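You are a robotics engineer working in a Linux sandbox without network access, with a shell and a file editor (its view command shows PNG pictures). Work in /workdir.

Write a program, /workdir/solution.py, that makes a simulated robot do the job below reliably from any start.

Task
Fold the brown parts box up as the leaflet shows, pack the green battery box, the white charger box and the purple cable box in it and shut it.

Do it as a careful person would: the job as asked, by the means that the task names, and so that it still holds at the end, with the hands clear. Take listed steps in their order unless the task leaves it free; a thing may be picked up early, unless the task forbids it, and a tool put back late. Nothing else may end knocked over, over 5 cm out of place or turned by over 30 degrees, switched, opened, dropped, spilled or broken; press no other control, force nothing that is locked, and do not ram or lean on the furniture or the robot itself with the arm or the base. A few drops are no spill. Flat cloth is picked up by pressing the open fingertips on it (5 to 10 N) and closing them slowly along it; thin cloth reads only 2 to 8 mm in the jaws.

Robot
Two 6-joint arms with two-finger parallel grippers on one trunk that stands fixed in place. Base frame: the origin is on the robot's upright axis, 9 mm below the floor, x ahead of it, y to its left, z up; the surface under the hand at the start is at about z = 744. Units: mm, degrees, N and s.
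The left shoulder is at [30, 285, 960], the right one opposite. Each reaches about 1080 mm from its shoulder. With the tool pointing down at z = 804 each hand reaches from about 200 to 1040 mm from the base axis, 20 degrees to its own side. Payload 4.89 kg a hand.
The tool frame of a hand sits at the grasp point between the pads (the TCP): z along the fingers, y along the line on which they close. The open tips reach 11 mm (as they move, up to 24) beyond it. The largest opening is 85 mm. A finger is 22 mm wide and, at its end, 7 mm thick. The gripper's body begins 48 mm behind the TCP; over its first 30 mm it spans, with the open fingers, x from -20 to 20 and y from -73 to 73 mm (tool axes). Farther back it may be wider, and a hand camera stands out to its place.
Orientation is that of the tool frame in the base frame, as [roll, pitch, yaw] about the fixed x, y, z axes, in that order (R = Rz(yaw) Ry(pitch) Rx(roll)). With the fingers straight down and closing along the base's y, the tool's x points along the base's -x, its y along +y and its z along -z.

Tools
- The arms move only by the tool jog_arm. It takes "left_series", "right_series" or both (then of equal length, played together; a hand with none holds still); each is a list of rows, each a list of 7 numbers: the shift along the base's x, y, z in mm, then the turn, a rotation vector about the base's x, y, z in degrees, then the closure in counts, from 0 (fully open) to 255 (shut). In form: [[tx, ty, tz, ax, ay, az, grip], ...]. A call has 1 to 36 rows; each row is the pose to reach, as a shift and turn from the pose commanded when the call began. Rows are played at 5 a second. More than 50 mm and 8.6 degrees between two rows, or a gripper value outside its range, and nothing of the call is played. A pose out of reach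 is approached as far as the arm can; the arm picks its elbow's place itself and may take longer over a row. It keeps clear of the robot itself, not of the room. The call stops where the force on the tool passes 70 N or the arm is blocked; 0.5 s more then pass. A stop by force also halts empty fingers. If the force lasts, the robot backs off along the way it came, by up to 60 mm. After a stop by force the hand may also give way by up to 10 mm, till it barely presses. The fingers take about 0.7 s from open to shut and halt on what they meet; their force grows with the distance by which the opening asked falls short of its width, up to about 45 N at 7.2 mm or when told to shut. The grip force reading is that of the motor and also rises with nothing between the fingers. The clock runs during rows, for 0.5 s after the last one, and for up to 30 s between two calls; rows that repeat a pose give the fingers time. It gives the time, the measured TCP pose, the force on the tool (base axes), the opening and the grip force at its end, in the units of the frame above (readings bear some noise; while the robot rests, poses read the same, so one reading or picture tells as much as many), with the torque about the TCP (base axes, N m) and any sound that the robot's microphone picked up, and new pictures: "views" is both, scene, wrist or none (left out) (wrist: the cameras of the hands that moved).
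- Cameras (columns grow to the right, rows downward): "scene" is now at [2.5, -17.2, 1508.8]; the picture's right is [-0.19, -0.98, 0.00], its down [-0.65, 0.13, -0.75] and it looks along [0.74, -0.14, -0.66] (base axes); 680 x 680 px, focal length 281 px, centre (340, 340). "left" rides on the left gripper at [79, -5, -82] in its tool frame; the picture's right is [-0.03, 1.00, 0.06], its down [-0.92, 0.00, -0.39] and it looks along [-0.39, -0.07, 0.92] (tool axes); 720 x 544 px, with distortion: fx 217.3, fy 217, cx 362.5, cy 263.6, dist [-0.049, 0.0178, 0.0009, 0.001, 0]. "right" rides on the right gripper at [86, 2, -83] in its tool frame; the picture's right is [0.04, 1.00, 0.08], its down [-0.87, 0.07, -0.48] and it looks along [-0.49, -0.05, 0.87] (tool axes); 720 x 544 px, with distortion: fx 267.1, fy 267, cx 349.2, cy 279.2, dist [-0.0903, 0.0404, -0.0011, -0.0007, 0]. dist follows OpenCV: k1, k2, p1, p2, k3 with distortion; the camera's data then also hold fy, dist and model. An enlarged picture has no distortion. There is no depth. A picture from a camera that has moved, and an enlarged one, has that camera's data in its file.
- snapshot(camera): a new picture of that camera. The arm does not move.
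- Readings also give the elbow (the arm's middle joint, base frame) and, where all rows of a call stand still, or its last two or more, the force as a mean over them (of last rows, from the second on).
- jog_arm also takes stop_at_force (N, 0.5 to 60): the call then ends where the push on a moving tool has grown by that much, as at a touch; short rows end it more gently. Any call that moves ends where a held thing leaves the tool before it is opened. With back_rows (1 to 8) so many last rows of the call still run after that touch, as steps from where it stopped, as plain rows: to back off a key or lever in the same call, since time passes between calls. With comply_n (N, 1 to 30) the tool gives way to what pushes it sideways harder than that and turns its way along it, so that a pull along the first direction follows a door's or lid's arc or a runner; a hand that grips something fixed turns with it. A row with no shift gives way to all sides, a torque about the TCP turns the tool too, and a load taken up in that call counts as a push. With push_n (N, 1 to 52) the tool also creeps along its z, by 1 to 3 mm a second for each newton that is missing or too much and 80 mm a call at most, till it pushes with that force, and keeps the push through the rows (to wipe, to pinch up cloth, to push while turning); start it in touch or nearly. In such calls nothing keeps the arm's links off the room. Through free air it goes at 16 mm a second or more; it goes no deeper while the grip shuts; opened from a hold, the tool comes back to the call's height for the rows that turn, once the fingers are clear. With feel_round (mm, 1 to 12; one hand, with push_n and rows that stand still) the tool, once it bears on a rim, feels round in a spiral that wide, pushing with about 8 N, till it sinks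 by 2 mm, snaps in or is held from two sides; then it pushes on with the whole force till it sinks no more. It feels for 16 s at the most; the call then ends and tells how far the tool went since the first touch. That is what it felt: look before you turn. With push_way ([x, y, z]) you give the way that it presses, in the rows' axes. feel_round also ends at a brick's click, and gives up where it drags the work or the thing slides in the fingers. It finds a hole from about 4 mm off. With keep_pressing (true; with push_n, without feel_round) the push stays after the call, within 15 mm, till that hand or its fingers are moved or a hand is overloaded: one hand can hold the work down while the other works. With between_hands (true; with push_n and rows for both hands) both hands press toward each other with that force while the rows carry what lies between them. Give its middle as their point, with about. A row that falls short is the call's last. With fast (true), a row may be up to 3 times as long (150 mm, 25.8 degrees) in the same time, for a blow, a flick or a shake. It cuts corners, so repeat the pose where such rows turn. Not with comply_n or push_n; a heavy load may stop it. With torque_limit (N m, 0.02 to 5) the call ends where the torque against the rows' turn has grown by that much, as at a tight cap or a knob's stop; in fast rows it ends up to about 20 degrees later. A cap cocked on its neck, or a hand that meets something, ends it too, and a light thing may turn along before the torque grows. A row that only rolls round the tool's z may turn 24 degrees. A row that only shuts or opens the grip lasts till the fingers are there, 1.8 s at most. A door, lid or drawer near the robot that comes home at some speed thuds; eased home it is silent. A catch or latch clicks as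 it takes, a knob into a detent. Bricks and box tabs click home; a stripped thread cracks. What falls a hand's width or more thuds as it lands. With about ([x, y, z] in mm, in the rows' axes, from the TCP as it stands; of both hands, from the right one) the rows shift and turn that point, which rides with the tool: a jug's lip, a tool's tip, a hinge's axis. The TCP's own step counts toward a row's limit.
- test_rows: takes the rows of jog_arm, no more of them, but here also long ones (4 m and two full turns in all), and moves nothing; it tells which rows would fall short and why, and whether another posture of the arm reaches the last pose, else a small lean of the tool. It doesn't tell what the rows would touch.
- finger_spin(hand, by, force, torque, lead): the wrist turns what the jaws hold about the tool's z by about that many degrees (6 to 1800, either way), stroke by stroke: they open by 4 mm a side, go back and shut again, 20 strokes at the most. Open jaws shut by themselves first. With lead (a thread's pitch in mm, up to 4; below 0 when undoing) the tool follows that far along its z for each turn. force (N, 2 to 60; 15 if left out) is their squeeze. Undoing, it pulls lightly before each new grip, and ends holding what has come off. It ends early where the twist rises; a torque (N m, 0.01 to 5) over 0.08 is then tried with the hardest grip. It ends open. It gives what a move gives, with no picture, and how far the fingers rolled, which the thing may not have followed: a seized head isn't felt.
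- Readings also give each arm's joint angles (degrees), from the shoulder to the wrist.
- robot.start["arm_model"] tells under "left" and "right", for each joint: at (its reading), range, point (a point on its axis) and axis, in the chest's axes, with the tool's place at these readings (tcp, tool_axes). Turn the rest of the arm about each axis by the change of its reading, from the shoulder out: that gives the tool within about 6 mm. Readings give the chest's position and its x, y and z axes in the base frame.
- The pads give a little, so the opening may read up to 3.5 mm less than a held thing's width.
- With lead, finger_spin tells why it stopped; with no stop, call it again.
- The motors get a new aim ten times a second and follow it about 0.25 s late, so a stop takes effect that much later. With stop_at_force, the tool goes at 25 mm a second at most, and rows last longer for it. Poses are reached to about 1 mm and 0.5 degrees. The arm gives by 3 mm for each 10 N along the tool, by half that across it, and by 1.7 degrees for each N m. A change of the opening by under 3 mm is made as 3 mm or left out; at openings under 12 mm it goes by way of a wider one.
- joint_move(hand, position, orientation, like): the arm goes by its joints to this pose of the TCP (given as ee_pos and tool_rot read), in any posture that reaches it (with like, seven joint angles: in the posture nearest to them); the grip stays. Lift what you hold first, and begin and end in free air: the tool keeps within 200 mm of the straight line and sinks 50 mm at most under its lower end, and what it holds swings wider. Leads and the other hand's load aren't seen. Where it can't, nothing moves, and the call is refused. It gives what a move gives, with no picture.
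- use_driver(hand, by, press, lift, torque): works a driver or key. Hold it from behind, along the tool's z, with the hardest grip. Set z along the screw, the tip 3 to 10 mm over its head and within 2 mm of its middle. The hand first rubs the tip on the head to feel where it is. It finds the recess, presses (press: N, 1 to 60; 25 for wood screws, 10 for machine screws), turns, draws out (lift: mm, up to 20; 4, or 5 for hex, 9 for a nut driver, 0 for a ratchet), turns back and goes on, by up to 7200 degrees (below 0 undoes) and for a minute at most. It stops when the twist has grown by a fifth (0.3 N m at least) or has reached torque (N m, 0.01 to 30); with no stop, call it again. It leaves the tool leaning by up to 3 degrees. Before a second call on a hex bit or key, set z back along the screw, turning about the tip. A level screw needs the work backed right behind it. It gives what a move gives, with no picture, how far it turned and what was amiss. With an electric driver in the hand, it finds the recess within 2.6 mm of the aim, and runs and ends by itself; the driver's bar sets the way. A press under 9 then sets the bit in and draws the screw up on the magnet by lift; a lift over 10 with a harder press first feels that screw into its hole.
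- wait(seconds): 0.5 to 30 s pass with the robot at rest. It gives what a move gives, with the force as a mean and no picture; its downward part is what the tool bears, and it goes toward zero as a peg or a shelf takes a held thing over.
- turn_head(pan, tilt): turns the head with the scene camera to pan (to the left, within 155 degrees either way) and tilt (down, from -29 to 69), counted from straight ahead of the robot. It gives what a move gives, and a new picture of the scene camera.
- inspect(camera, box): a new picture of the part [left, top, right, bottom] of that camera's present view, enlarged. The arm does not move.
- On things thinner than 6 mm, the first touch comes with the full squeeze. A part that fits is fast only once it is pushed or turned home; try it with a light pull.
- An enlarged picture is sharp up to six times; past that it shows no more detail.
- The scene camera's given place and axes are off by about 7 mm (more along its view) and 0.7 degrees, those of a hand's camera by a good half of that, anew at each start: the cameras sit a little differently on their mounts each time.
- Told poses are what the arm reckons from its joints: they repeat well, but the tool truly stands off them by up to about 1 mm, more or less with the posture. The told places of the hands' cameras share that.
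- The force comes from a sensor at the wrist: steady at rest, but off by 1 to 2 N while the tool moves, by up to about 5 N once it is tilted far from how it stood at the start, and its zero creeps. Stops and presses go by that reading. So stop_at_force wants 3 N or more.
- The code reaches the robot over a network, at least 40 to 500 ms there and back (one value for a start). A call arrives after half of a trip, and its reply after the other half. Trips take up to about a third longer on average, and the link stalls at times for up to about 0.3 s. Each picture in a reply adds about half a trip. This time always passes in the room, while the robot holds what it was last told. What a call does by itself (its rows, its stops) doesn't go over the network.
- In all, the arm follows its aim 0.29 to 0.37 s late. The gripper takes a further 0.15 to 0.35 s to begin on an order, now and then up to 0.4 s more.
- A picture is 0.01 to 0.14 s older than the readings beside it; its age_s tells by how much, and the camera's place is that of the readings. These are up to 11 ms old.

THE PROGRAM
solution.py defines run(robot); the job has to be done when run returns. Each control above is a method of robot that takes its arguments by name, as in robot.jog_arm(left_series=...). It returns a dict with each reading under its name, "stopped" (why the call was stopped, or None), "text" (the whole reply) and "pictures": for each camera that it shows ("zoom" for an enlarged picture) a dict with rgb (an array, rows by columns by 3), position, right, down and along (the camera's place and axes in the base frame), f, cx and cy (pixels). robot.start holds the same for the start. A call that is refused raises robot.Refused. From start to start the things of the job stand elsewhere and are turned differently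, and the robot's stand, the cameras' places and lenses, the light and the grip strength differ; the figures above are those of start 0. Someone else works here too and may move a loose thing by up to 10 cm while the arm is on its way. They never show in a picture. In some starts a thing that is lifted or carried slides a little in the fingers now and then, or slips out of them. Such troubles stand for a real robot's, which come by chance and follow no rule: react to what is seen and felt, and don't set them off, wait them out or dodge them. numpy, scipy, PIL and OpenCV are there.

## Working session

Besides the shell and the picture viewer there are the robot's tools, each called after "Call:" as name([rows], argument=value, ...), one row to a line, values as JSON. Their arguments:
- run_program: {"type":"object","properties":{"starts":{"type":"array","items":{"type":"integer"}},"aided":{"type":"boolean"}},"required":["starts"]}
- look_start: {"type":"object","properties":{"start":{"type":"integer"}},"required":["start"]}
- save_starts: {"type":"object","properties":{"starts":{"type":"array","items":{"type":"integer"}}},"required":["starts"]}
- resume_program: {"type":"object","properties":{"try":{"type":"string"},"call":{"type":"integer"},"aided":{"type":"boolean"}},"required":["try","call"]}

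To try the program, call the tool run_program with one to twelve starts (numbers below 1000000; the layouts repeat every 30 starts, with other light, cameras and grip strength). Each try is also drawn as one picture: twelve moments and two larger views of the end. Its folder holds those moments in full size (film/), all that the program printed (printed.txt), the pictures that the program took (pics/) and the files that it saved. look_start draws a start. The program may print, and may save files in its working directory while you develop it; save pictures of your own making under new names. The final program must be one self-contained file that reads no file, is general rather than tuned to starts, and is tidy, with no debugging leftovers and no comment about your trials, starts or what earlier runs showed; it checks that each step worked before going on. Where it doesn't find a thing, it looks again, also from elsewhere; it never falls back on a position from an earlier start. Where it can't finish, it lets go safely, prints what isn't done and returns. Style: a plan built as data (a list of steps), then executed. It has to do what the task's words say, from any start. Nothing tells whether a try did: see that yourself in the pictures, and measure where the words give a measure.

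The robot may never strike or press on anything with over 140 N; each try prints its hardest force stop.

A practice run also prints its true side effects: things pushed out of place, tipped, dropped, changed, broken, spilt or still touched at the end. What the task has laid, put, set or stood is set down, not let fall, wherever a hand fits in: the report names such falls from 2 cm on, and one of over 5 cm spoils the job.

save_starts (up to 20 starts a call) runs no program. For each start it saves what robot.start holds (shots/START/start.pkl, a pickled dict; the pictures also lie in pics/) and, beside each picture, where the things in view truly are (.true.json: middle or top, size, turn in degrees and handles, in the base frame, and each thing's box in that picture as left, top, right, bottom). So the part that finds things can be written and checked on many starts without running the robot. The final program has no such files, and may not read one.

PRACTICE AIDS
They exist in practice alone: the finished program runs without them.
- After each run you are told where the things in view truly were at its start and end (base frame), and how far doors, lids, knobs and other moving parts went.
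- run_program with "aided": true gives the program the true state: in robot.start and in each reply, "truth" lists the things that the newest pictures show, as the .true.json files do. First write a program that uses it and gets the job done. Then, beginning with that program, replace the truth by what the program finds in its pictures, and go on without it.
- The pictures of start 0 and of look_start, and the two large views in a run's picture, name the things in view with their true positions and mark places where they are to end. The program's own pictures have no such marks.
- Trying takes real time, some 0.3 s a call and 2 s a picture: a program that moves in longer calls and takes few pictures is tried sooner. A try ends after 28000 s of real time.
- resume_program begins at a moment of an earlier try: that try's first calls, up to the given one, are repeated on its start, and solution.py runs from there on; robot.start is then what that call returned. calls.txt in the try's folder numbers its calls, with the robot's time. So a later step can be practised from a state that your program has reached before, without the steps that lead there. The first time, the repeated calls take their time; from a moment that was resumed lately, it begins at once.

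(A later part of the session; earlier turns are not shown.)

```bash
cd /workdir && ls . dev dev/src && cat dev/src/10_base.py
```

```text
.:
dev
pics
runs
shots
solution.py
start0

dev:
build.py
dry.py
e1.py
e2.py
e3.py
e4.py
e5.py
e6.py
e7.py
e8.py
geom.py
hooks.py
leaf.png
log
m0.png
m1.png
m2.png
mont.py
outl.py
rect.npy
src
summ.py
top.py
v.png
x.py
xlib.py

dev/src:
10_base.py
20_carton.py
40_skills.py
50_plan.py
"""Fold a one-piece mailer box from its flat blank, pack three small boxes in it and shut it.

Lengths are in mm, angles in degrees and forces in N.
"""
from collections import namedtuple

import cv2
import numpy as np
from scipy import ndimage, optimize
from scipy.spatial.transform import Rotation

X, Y, Z = np.eye(3)
HANDS = ("left", "right")


class Trouble(Exception):
    """A step did not work."""


# ---------------------------------------------------------------- geometry

def vec(*parts):
    return np.array(parts, float)


def norm(v):
    return float(np.linalg.norm(v))


def unit(v):
    return np.asarray(v, float) / max(norm(v), 1e-9)


def sin(angle):
    return np.sin(np.radians(angle))


def cos(angle):
    return np.cos(np.radians(angle))


def tan(angle):
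    return np.tan(np.radians(angle))


def atan2(y, x):
    return np.degrees(np.arctan2(y, x))


def acos(c):
    return np.degrees(np.arccos(np.clip(c, -1, 1)))


def wrap(angle, period=360):
    return (angle + period / 2) % period - period / 2


def cross(a, b):
    return vec(a[1] * b[2] - a[2] * b[1], a[2] * b[0] - a[0] * b[2], a[0] * b[1] - a[1] * b[0])


def turn(axis, angle):
    return cv2.Rodrigues(unit(axis) * np.radians(angle))[0]


def turn_between(a, b):
    """Rotation vector that takes the axes a to the axes b."""
    return Rotation.from_matrix(b @ a.T).as_rotvec(degrees=True)


def heading(angle):
    return vec(cos(angle), sin(angle), 0)


def tool_axes(pointing, camera_side):
    """Axes of a tool whose fingers point one way, with its camera toward the other."""
    z = unit(pointing)
    x = unit(camera_side - z * (camera_side @ z))
    return np.column_stack([x, cross(z, x), z])


def spaced(first, last, step):
    return np.linspace(first, last, int(np.ceil(abs(last - first) / step)) + 1)


# ---------------------------------------------------------------- arms

Pose = namedtuple("Pose", "at axes opening")

PAD_HALF_WIDTH = 11.0
FINGER_THICKNESS = 7.0
FULL_OPENING = 85.0


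def tip_length(opening):
    """How far the fingertips reach beyond the TCP; they swing on links of 57.5 mm."""
    return np.sqrt(57.5 ** 2 - (opening / 2 - 5.7) ** 2) - 33.2


def tip_pose(tip, axes, opening=0.0):
    return Pose(tip - axes[:, 2] * tip_length(opening), axes, opening)


def tip_of(pose):
    return pose.at + pose.axes[:, 2] * tip_length(pose.opening)


def tip_extent(axes, way):
    """How far the shut fingertips stand out from their middle in that direction."""
    return PAD_HALF_WIDTH * abs(axes[:, 0] @ way) + FINGER_THICKNESS * abs(axes[:, 1] @ way)


def shifted(pose, by):
    return pose._replace(at=pose.at + by)


class Arm:
    """Closed-form kinematics of one arm; the right arm is solved as the left one's mirror image."""

    def __init__(self, hand, start):
        model = start["arm_model"][hand]
        self.mirror = vec(1, 1 if hand == "left" else -1, 1)
        points = np.array(model["point"]) * self.mirror
        tcp = np.array(model["tcp"]) * self.mirror
        across = unit(model["axis"][1]) * self.mirror
        flat = lambda v: norm(v - across * (v @ across))
        self.shoulder = points[0] + np.array(start["chest position"]) * self.mirror
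        self.base = self.shoulder * self.mirror
        self.upper, self.fore = flat(points[3] - points[1]), flat(points[4] - points[3])
        self.offset = abs((points[5] - points[0]) @ across)
        self.knuckle = abs((points[6] - points[5]) @ (unit(model["axis"][5]) * self.mirror))
        self.length = abs((tcp - points[5]) @ (unit(model["axis"][6]) * self.mirror))
        self.limits = np.delete(np.array(model["range"]), 2, axis=0)

    def wrist(self, at, pointing):
        """Wrist point, heading, sideways axis and knuckle direction, all mirrored."""
        centre = (at - self.length * pointing) * self.mirror
        out = centre - self.shoulder
        bearing = atan2(out[1], out[0]) + 90 - acos(self.offset / max(norm(out[:2]), self.offset))
        side = heading(bearing + 90)
        return centre, bearing, side, unit(cross(pointing * self.mirror, side))

    def solve(self, pose):
        """Joint angles, spare reach, and the arm's skeleton from the elbow to the wrist."""
        x, z = pose.axes[:, 0] * self.mirror, pose.axes[:, 2] * self.mirror
        centre, bearing, side, knuckle = self.wrist(pose.at, pose.axes[:, 2])
        ahead = heading(bearing)
        root = centre - self.knuckle * knuckle
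        out, up = (root - self.shoulder) @ ahead, root[2] - self.shoulder[2]
        span = np.hypot(out, up)
        elbow = acos((span ** 2 - self.upper ** 2 - self.fore ** 2) / (2 * self.upper * self.fore))
        lift = atan2(out, up) - atan2(self.fore * sin(elbow), self.upper + self.fore * cos(elbow))
        joints = vec(-bearing, lift, elbow, lift + elbow + atan2(knuckle[2], knuckle @ ahead),
                     acos(-z @ side), atan2(x @ cross(z, knuckle), -x @ knuckle))
        bend = self.shoulder + self.upper * (ahead * sin(lift) + Z * cos(lift))
        skeleton = np.array([bend, root + side * self.offset, root, centre]) * self.mirror
        return joints, self.upper + self.fore - span, skeleton

    def slack(self, pose):
        """Distance from the nearest limit of the arm; below zero the pose is out of reach."""
        joints, spare, _ = self.solve(pose)
        ends = np.delete(np.minimum(joints - self.limits[:, 0], self.limits[:, 1] - joints), 2)
        return min(spare - 8, 3 * (ends.min() - 5), 3 * (75 - abs(joints[4] - 90)))

    def glide(self, first, last, count):
        """Poses on a straight line, with the wrist rolling the way that its joint allows."""
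        rolls = self.solve(first)[0][5], self.solve(last)[0][5]
        poses = []
        for share in np.linspace(0, 1, count + 1)[1:]:
            at = first.at + (last.at - first.at) * share
            z = unit(first.axes[:, 2] * (1 - share) + last.axes[:, 2] * share)
            knuckle = self.wrist(at, z)[3]
            roll = rolls[0] + (rolls[1] - rolls[0]) * share
            x = (cross(z * self.mirror, knuckle) * sin(roll) - knuckle * cos(roll)) * self.mirror
            poses.append(Pose(at, tool_axes(z, x), last.opening))
        return poses


class Slipped(Trouble):
    """What a hand carried has left it."""


class Rig:
    """Moves the hands through absolute poses and keeps the newest readings."""

    def __init__(self, robot):
        self.robot = robot
        self.reply = robot.start
        self.arms = {hand: Arm(hand, robot.start) for hand in HANDS}
        self.aim = {hand: self.pose(hand) for hand in HANDS}
        self.carrying = None

    def pose(self, hand):
        axes = Rotation.from_euler("xyz", self.reply[hand + "_tool_rot"], degrees=True).as_matrix()
        return Pose(vec(*self.reply[hand + "_ee_pos"]), axes, min(self.opening(hand), FULL_OPENING))

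    def opening(self, hand):
        return float(self.reply[hand + "_grip_width"])

    def force(self, hand):
        return vec(*self.reply.get(hand + "_mean force", self.reply[hand + "_ft_force"]))

    def rest(self, seconds=0.5):
        self.reply = self.robot.wait(seconds=seconds)

    def rows(self, hand, poses, step):
        """The poses, filled in so that no row is longer than step or turns too far."""
        rows, last = [], self.aim[hand]
        for pose in poses:
            spin = turn_between(last.axes, pose.axes)
            count = int(np.ceil(max(norm(pose.at - last.at) / step, norm(spin) / 8, 1e-3)))
            for share in np.arange(1, count + 1) / count:
                rows.append(Pose(last.at + (pose.at - last.at) * share,
                                 turn(spin, norm(spin) * share) @ last.axes, pose.opening))
            last = pose
        return rows

    def play(self, paths, step=45.0, **options):
        """Runs the hands along their paths; true if a touch that was asked for ended the move."""
        rows = {hand: self.rows(hand, poses, step) for hand, poses in paths.items()}
        count = max(map(len, rows.values()))
        rows = {hand: r + r[-1:] * (count - len(r)) for hand, r in rows.items()}
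        for first in range(0, count, 36):
            series = {}
            for hand in rows:
                part, origin = rows[hand][first:first + 36], self.aim[hand]
                series[hand + "_series"] = [
                    [*(p.at - origin.at).tolist(), *turn_between(origin.axes, p.axes).tolist(),
                     int(round(255 * (1 - p.opening / FULL_OPENING)))] for p in part]
                self.aim[hand] = part[-1]
            self.reply = self.robot.jog_arm(**series, **options)
            why = self.reply["stopped"] or ("out of reach" if "out of reach" in self.reply["text"] else "")
            if not why:
                continue
            for hand in rows:
                self.aim[hand] = self.pose(hand)._replace(opening=self.aim[hand].opening)
            if "stop_at_force" in options and "force" in why:
                return True
            if "left the tool" not in why:
                raise Trouble(f"a move of the {' and '.join(rows)} hand fell short: {why}")
            if self.carrying in rows:
                raise Slipped("it slipped out of the fingers")
            done = min(np.argmin([norm(p.at - self.aim[hand].at) for p in r[first:first + 36]])
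                       for hand, r in rows.items())
            return self.play({hand: r[first + done:] for hand, r in rows.items()}, step, **options)
        return False

    def move(self, hand, poses, step=45.0, **options):
        return self.play({hand: poses}, step, **options)

    def settle(self, hand):
        """In free air the aim is where the hand stands, even after a stop has shifted it."""
        pose = self.pose(hand)
        if norm(pose.at - self.aim[hand].at) > 2.5 or norm(turn_between(pose.axes, self.aim[hand].axes)) > 1.5:
            self.rest()
            self.aim[hand] = self.pose(hand)._replace(opening=self.aim[hand].opening)

    def route(self, hand, goal, height):
        """Up to a height of the fingertips, across, and down to the goal."""
        start = self.aim[hand]
        up = shifted(start, Z * max(0, height - tip_of(start)[2]))
        over = shifted(goal, Z * max(0, height - tip_of(goal)[2]))
        arm = self.arms[hand]
        swing = acos(up.axes[:, 2] @ over.axes[:, 2])
        roll = abs(arm.solve(up)[0][5] - arm.solve(over)[0][5])
        spin = max(np.hypot(swing, roll), norm(turn_between(up.axes, over.axes)))
        return [up, *arm.glide(up, over, int(max(norm(over.at - up.at) / 44, spin / 7)) + 1), goal]
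```

```bash
cd /workdir && cat dev/src/20_carton.py dev/src/40_skills.py dev/src/50_plan.py
```

```text
# ---------------------------------------------------------------- the carton

# Carton frame: the origin lies under the middle of the floor panel, x points to the side that is
# nearer to the robot, y to the lid and z up. Outlines are those of the flat blank.
CARD = 1.5
Panel = namedtuple("Panel", "parent crease outward depth outline")


def both_halves(half):
    return half + [(-x, y) for x, y in reversed(half)]


def carton_panels():
    def panel(parent, crease, outward, outline):
        crease, outward = vec(*crease, CARD / 2), vec(*outward, 0)
        outline = np.array([(x, y, CARD / 2) for x, y in outline])
        return Panel(parent, crease, outward, ((outline - crease) @ outward).max(), outline)

    panels = {
        "floor": panel(None, (0, 0), (0, 1), both_halves([(100.9, -79.5), (100.9, 79.5)])),
        "front wall": panel("floor", (0, -79.5), (0, -1), both_halves([(101.8, -79.5), (101.8, -131.7)])),
        "wall top": panel("front wall", (0, -131.7), (0, -1), both_halves([(99.5, -131.7), (99.5, -136.3)])),
        "inner wall": panel("wall top", (0, -136.3), (0, -1), both_halves([(99.2, -136.3), (96.2, -186.2)])),
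        "back wall": panel("floor", (0, 79.5), (0, 1), both_halves([(101.8, 79.5), (101.8, 131.6)])),
        "lid": panel("back wall", (0, 131.6), (0, 1), both_halves([(97.5, 131.6), (97.5, 283.7)])),
        "flap": panel("lid", (0, 283.7), (0, 1), both_halves([(94, 283.7), (83, 328)])),
    }
    for name, s in (("near", 1), ("far", -1)):
        sided = lambda points: [(s * x, y) for x, y in points]
        panels[name + " side"] = panel("floor", (s * 100.9, 0), (s, 0), sided(
            [(100.9, -77.1), (153.3, -77.1), (153.3, 77.1), (100.9, 77.1)]))
        for end, e, tip in (("front", -1, 136.6), ("back", 1, 133.6)):
            panels[f"{name} {end} ear"] = panel(name + " side", (s * 100.9, e * 77.1), (0, e), sided(
                [(103, e * 77.1), (152.3, e * 77.1), (152.3, e * (tip - 19.7)), (142.4, e * tip), (103, e * tip)]))
        panels[name + " wing"] = panel("lid", (s * 97.5, 208), (s, 0), sided(
            [(97.5, 136.3), (107, 138.6), (116, 144.5), (125, 153.5), (134.5, 167.5), (143.3, 185),
             (143.3, 261), (97.5, 279)]))
    return panels


PANELS = carton_panels()


def set_after(fold):
    """The angle that a crease keeps once it has been folded so far and let go."""
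    return 0.6 * (fold - 9.3)


class Carton:
    """Where the carton lies and how far each of its creases is folded."""

    def __init__(self, origin, bearing, handed):
        self.origin, self.bearing, self.handed = np.array(origin, float), bearing, handed
        self.angles = dict.fromkeys(PANELS, 0.0)

    @property
    def axes(self):
        """Left-handed when the lid lies to the robot's left, so that one plan serves both ways round."""
        return np.column_stack([heading(self.bearing - 90 * self.handed), heading(self.bearing), Z])

    def point(self, *local):
        return self.origin + self.axes @ vec(*local)

    def way(self, *local):
        return self.axes @ vec(*local)

    def local(self, points):
        return (points - self.origin) @ self.axes

    def changed(self, angles=None, shift=(0, 0, 0), spin=0.0):
        other = Carton(self.origin + shift, self.bearing + spin, self.handed)
        other.angles = {**self.angles, **(angles or {})}
        return other

    def placing(self, name):
        """Axes and shift that take a panel from the flat blank to where it is now."""
        panel = PANELS[name]
        if panel.parent is None:
            return self.axes, self.origin
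        axes, shift = self.placing(panel.parent)
        fold = turn(cross(panel.outward, Z), self.angles[name])
        return axes @ fold, shift + axes @ (panel.crease - fold @ panel.crease)

    def on(self, name, x, y):
        """Where the blank's point (x, y) of that panel is now."""
        axes, shift = self.placing(name)
        return shift + axes @ vec(x, y, CARD / 2)

    def outline(self, name):
        axes, shift = self.placing(name)
        return PANELS[name].outline @ axes.T + shift


# ---------------------------------------------------------------- skills

# Edges of the shut fingers, from the fingertips, in the tool's axes.
FINGER_POINTS = np.array([(sx * x, sy * y, -back) for x, y, first in ((11, 7, 0), (7.5, 12, 7))
                          for back in np.arange(first, 45, 0.5) for sx in (-1, 1) for sy in (-1, 1)])


def within(points, outline):
    """How far plane points lie inside a convex outline."""
    edges = np.roll(outline, -1, axis=0) - outline
    normals = np.column_stack([edges[:, 1], -edges[:, 0]]) / np.hypot(edges[:, 0], edges[:, 1])[:, None]
    normals *= np.sign(np.sum(normals * (outline.mean(0) - outline)[:, :2], axis=1))[:, None]
    return (points[..., :2] @ normals.T - np.sum(normals * outline[:, :2], axis=1)).min(-1)


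class Job:
    def __init__(self, robot):
        self.robot = robot
        self.rig = Rig(robot)
        self.carton = None
        self.table = None

    @property
    def front_hand(self):
        return "left" if self.carton.handed > 0 else "right"

    @property
    def back_hand(self):
        return "right" if self.carton.handed > 0 else "left"

    def hand(self, role):
        return self.front_hand if role == "front" else self.back_hand

    def leaning(self, near, lidward, camera=(1, 0, 0)):
        """Tool axes with the wrist leaning toward the robot and toward the lid by these angles."""
        return tool_axes(-self.carton.way(tan(near), tan(lidward), 1), self.carton.way(*camera))

    def travel(self, hand, goal, clear=90.0):
        self.rig.move(hand, self.rig.route(hand, goal, self.table + clear))
        self.rig.settle(hand)

    def park(self, role):
        hand = self.hand(role)
        s = -1 if role == "front" else 1
        self.travel(hand, tip_pose(self.carton.point(120, s * 300, 200), self.leaning(0, s * 15)), 120)

    def press_pose(self, x, y, axes):
        return tip_pose(self.carton.point(x, y, CARD + tip_extent(axes, Z)), axes)

    def hold(self, role, x, y, lean, force=22.0, clear=90.0, start=12.0):
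        hand = self.hand(role)
        pose = self.press_pose(x, y, self.leaning(*lean))
        self.travel(hand, shifted(pose, Z * start), clear)
        zero = self.rig.force(hand)[2]
        self.rig.move(hand, [shifted(pose, -Z * force / 3)], 6)
        for _ in range(4):
            lack = force - (self.rig.force(hand)[2] - zero)
            if abs(lack) < 0.25 * force:
                return
            self.rig.move(hand, [shifted(self.rig.aim[hand], -Z * np.clip(lack / 2.5, -6, 6))], 6)
        raise Trouble("the hand does not come to bear on the card")

    def release(self, role, rise=90.0):
        hand = self.hand(role)
        aim = self.rig.aim[hand]
        self.rig.move(hand, [shifted(aim, Z * 12), shifted(aim, Z * 24), shifted(aim, Z * rise)], 30)
        self.rig.settle(hand)

    def pushing(self, carton, name, x, y, axes, bite=11.0):
        """Pose in which the shut fingers bear on a panel's outside at its edge point (x, y)."""
        placed = carton.placing(name)[0]
        out, normal = placed @ PANELS[name].outward, placed[:, 2]
        up = -axes[:, 2]
        if up @ normal > 0:
            along, above = unit([up @ out, up @ normal])
            out, normal = along * out + above * normal, along * normal - above * out
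        return tip_pose(carton.on(name, x, y) - bite * out - normal * (CARD / 2 + tip_extent(axes, normal)), axes)

    def above_table(self, pose, gap=2.0):
        low = tip_of(pose)[2] - tip_extent(pose.axes, Z)
        return shifted(pose, Z * max(0, self.table + gap - low))

    def drag(self, goal):
        spots = {"front": (30, -110), "back": (30, 200)}
        leans = {"front": (15, -15), "back": (15, 15)}
        paths = {}
        for role in spots:
            self.hold(role, *spots[role], leans[role], force=7)
        now = self.carton
        spin = wrap(goal.bearing - now.bearing)
        count = int((norm(goal.origin - now.origin) + abs(spin) * 3.5) / 8) + 1
        for role in spots:
            aim = self.rig.aim[self.hand(role)]
            paths[self.hand(role)] = [
                Pose(now.origin + (goal.origin - now.origin) * s + turn(Z, spin * s) @ (aim.at - now.origin),
                     turn(Z, spin * s) @ aim.axes, 0) for s in np.linspace(0, 1, count + 1)[1:]]
        self.rig.play(paths)
        self.rig.play({h: [shifted(self.rig.aim[h], Z * 10), shifted(self.rig.aim[h], Z * 90)] for h in HANDS})

    def break_far_side(self):
        c, hand = self.carton, self.back_hand
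        self.hold("front", -122, -20, (0, -30), 32)
        axes = self.leaning(50, 15)
        crease = c.point(-100.9, 45, CARD / 2)
        under = self.pushing(c, "near side", 153.3, 45, axes, 13)
        arc = [shifted(under, c.way(cos(a) - 1, 0, sin(a)) * 254.2) for a in spaced(0, 42, 3)]
        self.travel(hand, shifted(under, c.way(25, 0, -6)))
        self.rig.move(hand, [shifted(under, -Z * 6), *arc], 15)
        self.mark()
        self.rig.move(hand, [*arc[::-1], shifted(under, -Z * 6)], 15)
        self.release("front", 60)
        c.angles["far side"] = 17

    def sweep(self, role, name, x, y, lean, to, first=None, bite=11.0, gap=2.0):
        c, hand = self.carton, self.hand(role)
        axes = self.leaning(*lean)
        first = c.angles[name] if first is None else first
        path = [self.pushing(c.changed({name: a}), name, x, y, axes, bite) for a in spaced(first, to, 6)]
        if gap is not None:
            path = [self.above_table(p, gap) for p in path]
        out = c.placing(PANELS[name].parent)[0] @ PANELS[name].outward
        entry = shifted(path[0], out * 14)
        if norm(self.rig.aim[hand].at - path[0].at) > 20:
            self.travel(hand, entry)
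        back = [p for p, a in zip(path, spaced(first, to, 6)) if a > set_after(to) - 12][::-2]
        self.rig.move(hand, [*path, path[-1], path[-1]], 8)
        self.mark()
        self.rig.move(hand, [*back, shifted(back[-1], out * 6)], 12)
        c.angles[name] = set_after(to)

    def fold_ear(self, role, name, lean, to):
        c, hand = self.carton, self.hand(role)
        axes = self.leaning(*lean)
        s, e = np.sign(PANELS[name].crease[:2])
        path = []
        angles = spaced(-20, to, 8)
        for a in angles:
            bent = c.changed({name: a})
            normal = bent.placing(name)[0][:, 2]
            stand = CARD / 2 + tip_extent(axes, normal) + 33 * max(0, -axes[:, 2] @ normal)
            path.append(tip_pose(bent.on(name, s * 119, e * 117) - normal * stand, axes))
        self.travel(hand, path[0])
        self.rig.move(hand, [*path, path[-1], path[-1]], 10)
        self.mark()
        back = [p for p, a in zip(path, angles) if a > set_after(to) - 15][::-2]
        self.rig.move(hand, back, 16)
        c.angles[name] = set_after(to)

    def bearing_on(self, carton, name, x, y, axes):
        """Pose with the fingertips behind a panel's point (x, y) and the fingers touching the panel."""
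        placed = carton.placing(name)[0]
        points = FINGER_POINTS @ axes.T @ placed
        under = within(points + (x, y, 0), PANELS[name].outline) > 0
        return tip_pose(carton.on(name, x, y) - placed[:, 2] * (CARD / 2 + points[under, 2].max()), axes)

    def lift_end(self, role, name, creases, xs, y, lean, to):
        """Raises a panel by its end that hangs over the table's edge."""
        c, hand = self.carton, self.hand(role)
        axes = self.leaning(*lean)
        angles = spaced(0, to, 5)
        path = [self.bearing_on(c.changed(dict.fromkeys(creases, a / len(creases))), name,
                                np.interp(a, (25, 80), xs), y, axes) for a in angles]
        self.travel(hand, shifted(path[0], c.way(28, 0, -5)))
        self.rig.move(hand, [shifted(path[0], -Z * 5), *path, path[-1], path[-1]], 12)
        self.mark()
        kept = set_after(to / len(creases))
        back = [p for p, a in zip(path, angles) if a > kept * len(creases) - 14][::-2]
        self.rig.move(hand, [*back, shifted(back[-1], c.way(35 + xs[0] - xs[1], 0, 0))], 20)
        c.angles.update(dict.fromkeys(creases, kept))

    def grip(self, hand, opening):
        self.rig.move(hand, [self.rig.aim[hand]._replace(opening=opening)] * 2)

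    def pinch_side(self, role, name, y, lean, camera):
        c, hand = self.carton, self.hand(role)
        x = PANELS[name].crease[0]
        pose = tip_pose(c.point(x, y, 32), self.leaning(0, lean, camera))
        self.travel(hand, shifted(pose, c.way(np.sign(x) * 6, 0, 0))._replace(opening=46))
        self.rig.move(hand, [pose] * 6)

    def unpinch(self, role):
        self.grip(self.hand(role), 46)
        self.release(role, 60)

    def roll_front_wall(self):
        c, hand = self.carton, self.front_hand
        wide = 39.0

        def jaws(angle, lean, depth, opening=wide):
            """The outer pad's tip lies against the front wall, this far below its upper edge."""
            wall = c.changed({"front wall": angle})
            touch = wall.on("front wall", 0, depth - 131.7) - wall.placing("front wall")[0][:, 2] * CARD / 2
            return tip_pose(touch + c.way(0, cos(lean), sin(lean)) * opening / 2, self.leaning(0, -lean), opening)

        self.release("back")
        self.pinch_side("back", "far side", 30, 25, (0, 1, 0))
        self.mark()
        rise = [jaws(a, 52, 6) for a in spaced(45, 84, 4)]
        self.travel(hand, shifted(rise[0], c.way(0, -45, 0)), 120)
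        self.rig.move(hand, rise, 8)
        self.mark()
        self.rig.move(hand, [jaws(*p) for p in ((84, 45, 6), (85, 38, 7), (86, 30, 8), (87, 22, 8), (88, 15, 8))], 6)
        self.mark()
        self.unpinch("back")
        self.mark()
        self.pinch_side("back", "near side", 30, 25, (0, 1, 0))
        self.mark()
        for angle, lean, depth in ((89, 5, 10), (90, 0, 16), (90, 0, 26)):
            self.rig.move(hand, [jaws(angle, lean, depth)], 4)
            self.mark()
            if self.rig.force(hand)[2] > 25:
                raise Trouble("jam")
        for opening, depth in ((30, 33), (21, 38), (13, 40)):
            self.rig.move(hand, [jaws(90, 0, depth, opening)], 3)
            self.mark()
        self.rig.move(hand, [jaws(90, 0, 40, 6.5)._replace(opening=0)] * 4, 3)
        self.mark()
        self.rig.move(hand, [jaws(90, 0, 40, 6.5)._replace(opening=24)] * 4, 3)
        self.release("front")
        c.angles.update({"front wall": 90, "wall top": 90, "inner wall": 90, "near side": 90, "far side": 90,
                         "near front ear": 90, "far front ear": 90})

    def mark(self):
        pass


# ---------------------------------------------------------------- the plan

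LIDWARD = (0, 1, 0)
PLAN = [
    ("survey", lambda j: j.survey()),
    ("drag", lambda j: j.bring()),
    ("break far", lambda j: j.break_far_side()),
    ("hold", lambda j: (j.locate(), j.hold("front", 0, -35, (10, -30)))),
    ("near side", lambda j: j.sweep("back", "near side", 153.3, 45, (50, 15), 156, gap=None)),
    ("far side", lambda j: j.sweep("back", "far side", -153.3, 50, (0, 28), 156)),
    ("swap", lambda j: (j.release("front"), j.park("front"), j.hold("back", 0, 20, (10, 35, LIDWARD)), j.locate())),
    ("near front ear", lambda j: j.fold_ear("front", "near front ear", (0, -15), 140)),
    ("far front ear", lambda j: (j.fold_ear("front", "far front ear", (10, -15), 140), j.park("front"))),
    ("crease", lambda j: (j.hold("back", -10, -102, (10, 38, LIDWARD), 26, 15),
                          j.lift_end("front", "inner wall", ("wall top", "inner wall"), (90, 70), -174, (45, -30), 122))),
    ("lift front", lambda j: (j.hold("back", 0, 5, (10, 38, LIDWARD), 26, 15),
                              j.lift_end("front", "front wall", ("front wall",), (94, 78), -120, (45, -30), 94))),
    ("roll", lambda j: (j.locate(), j.roll_front_wall())),
]
```

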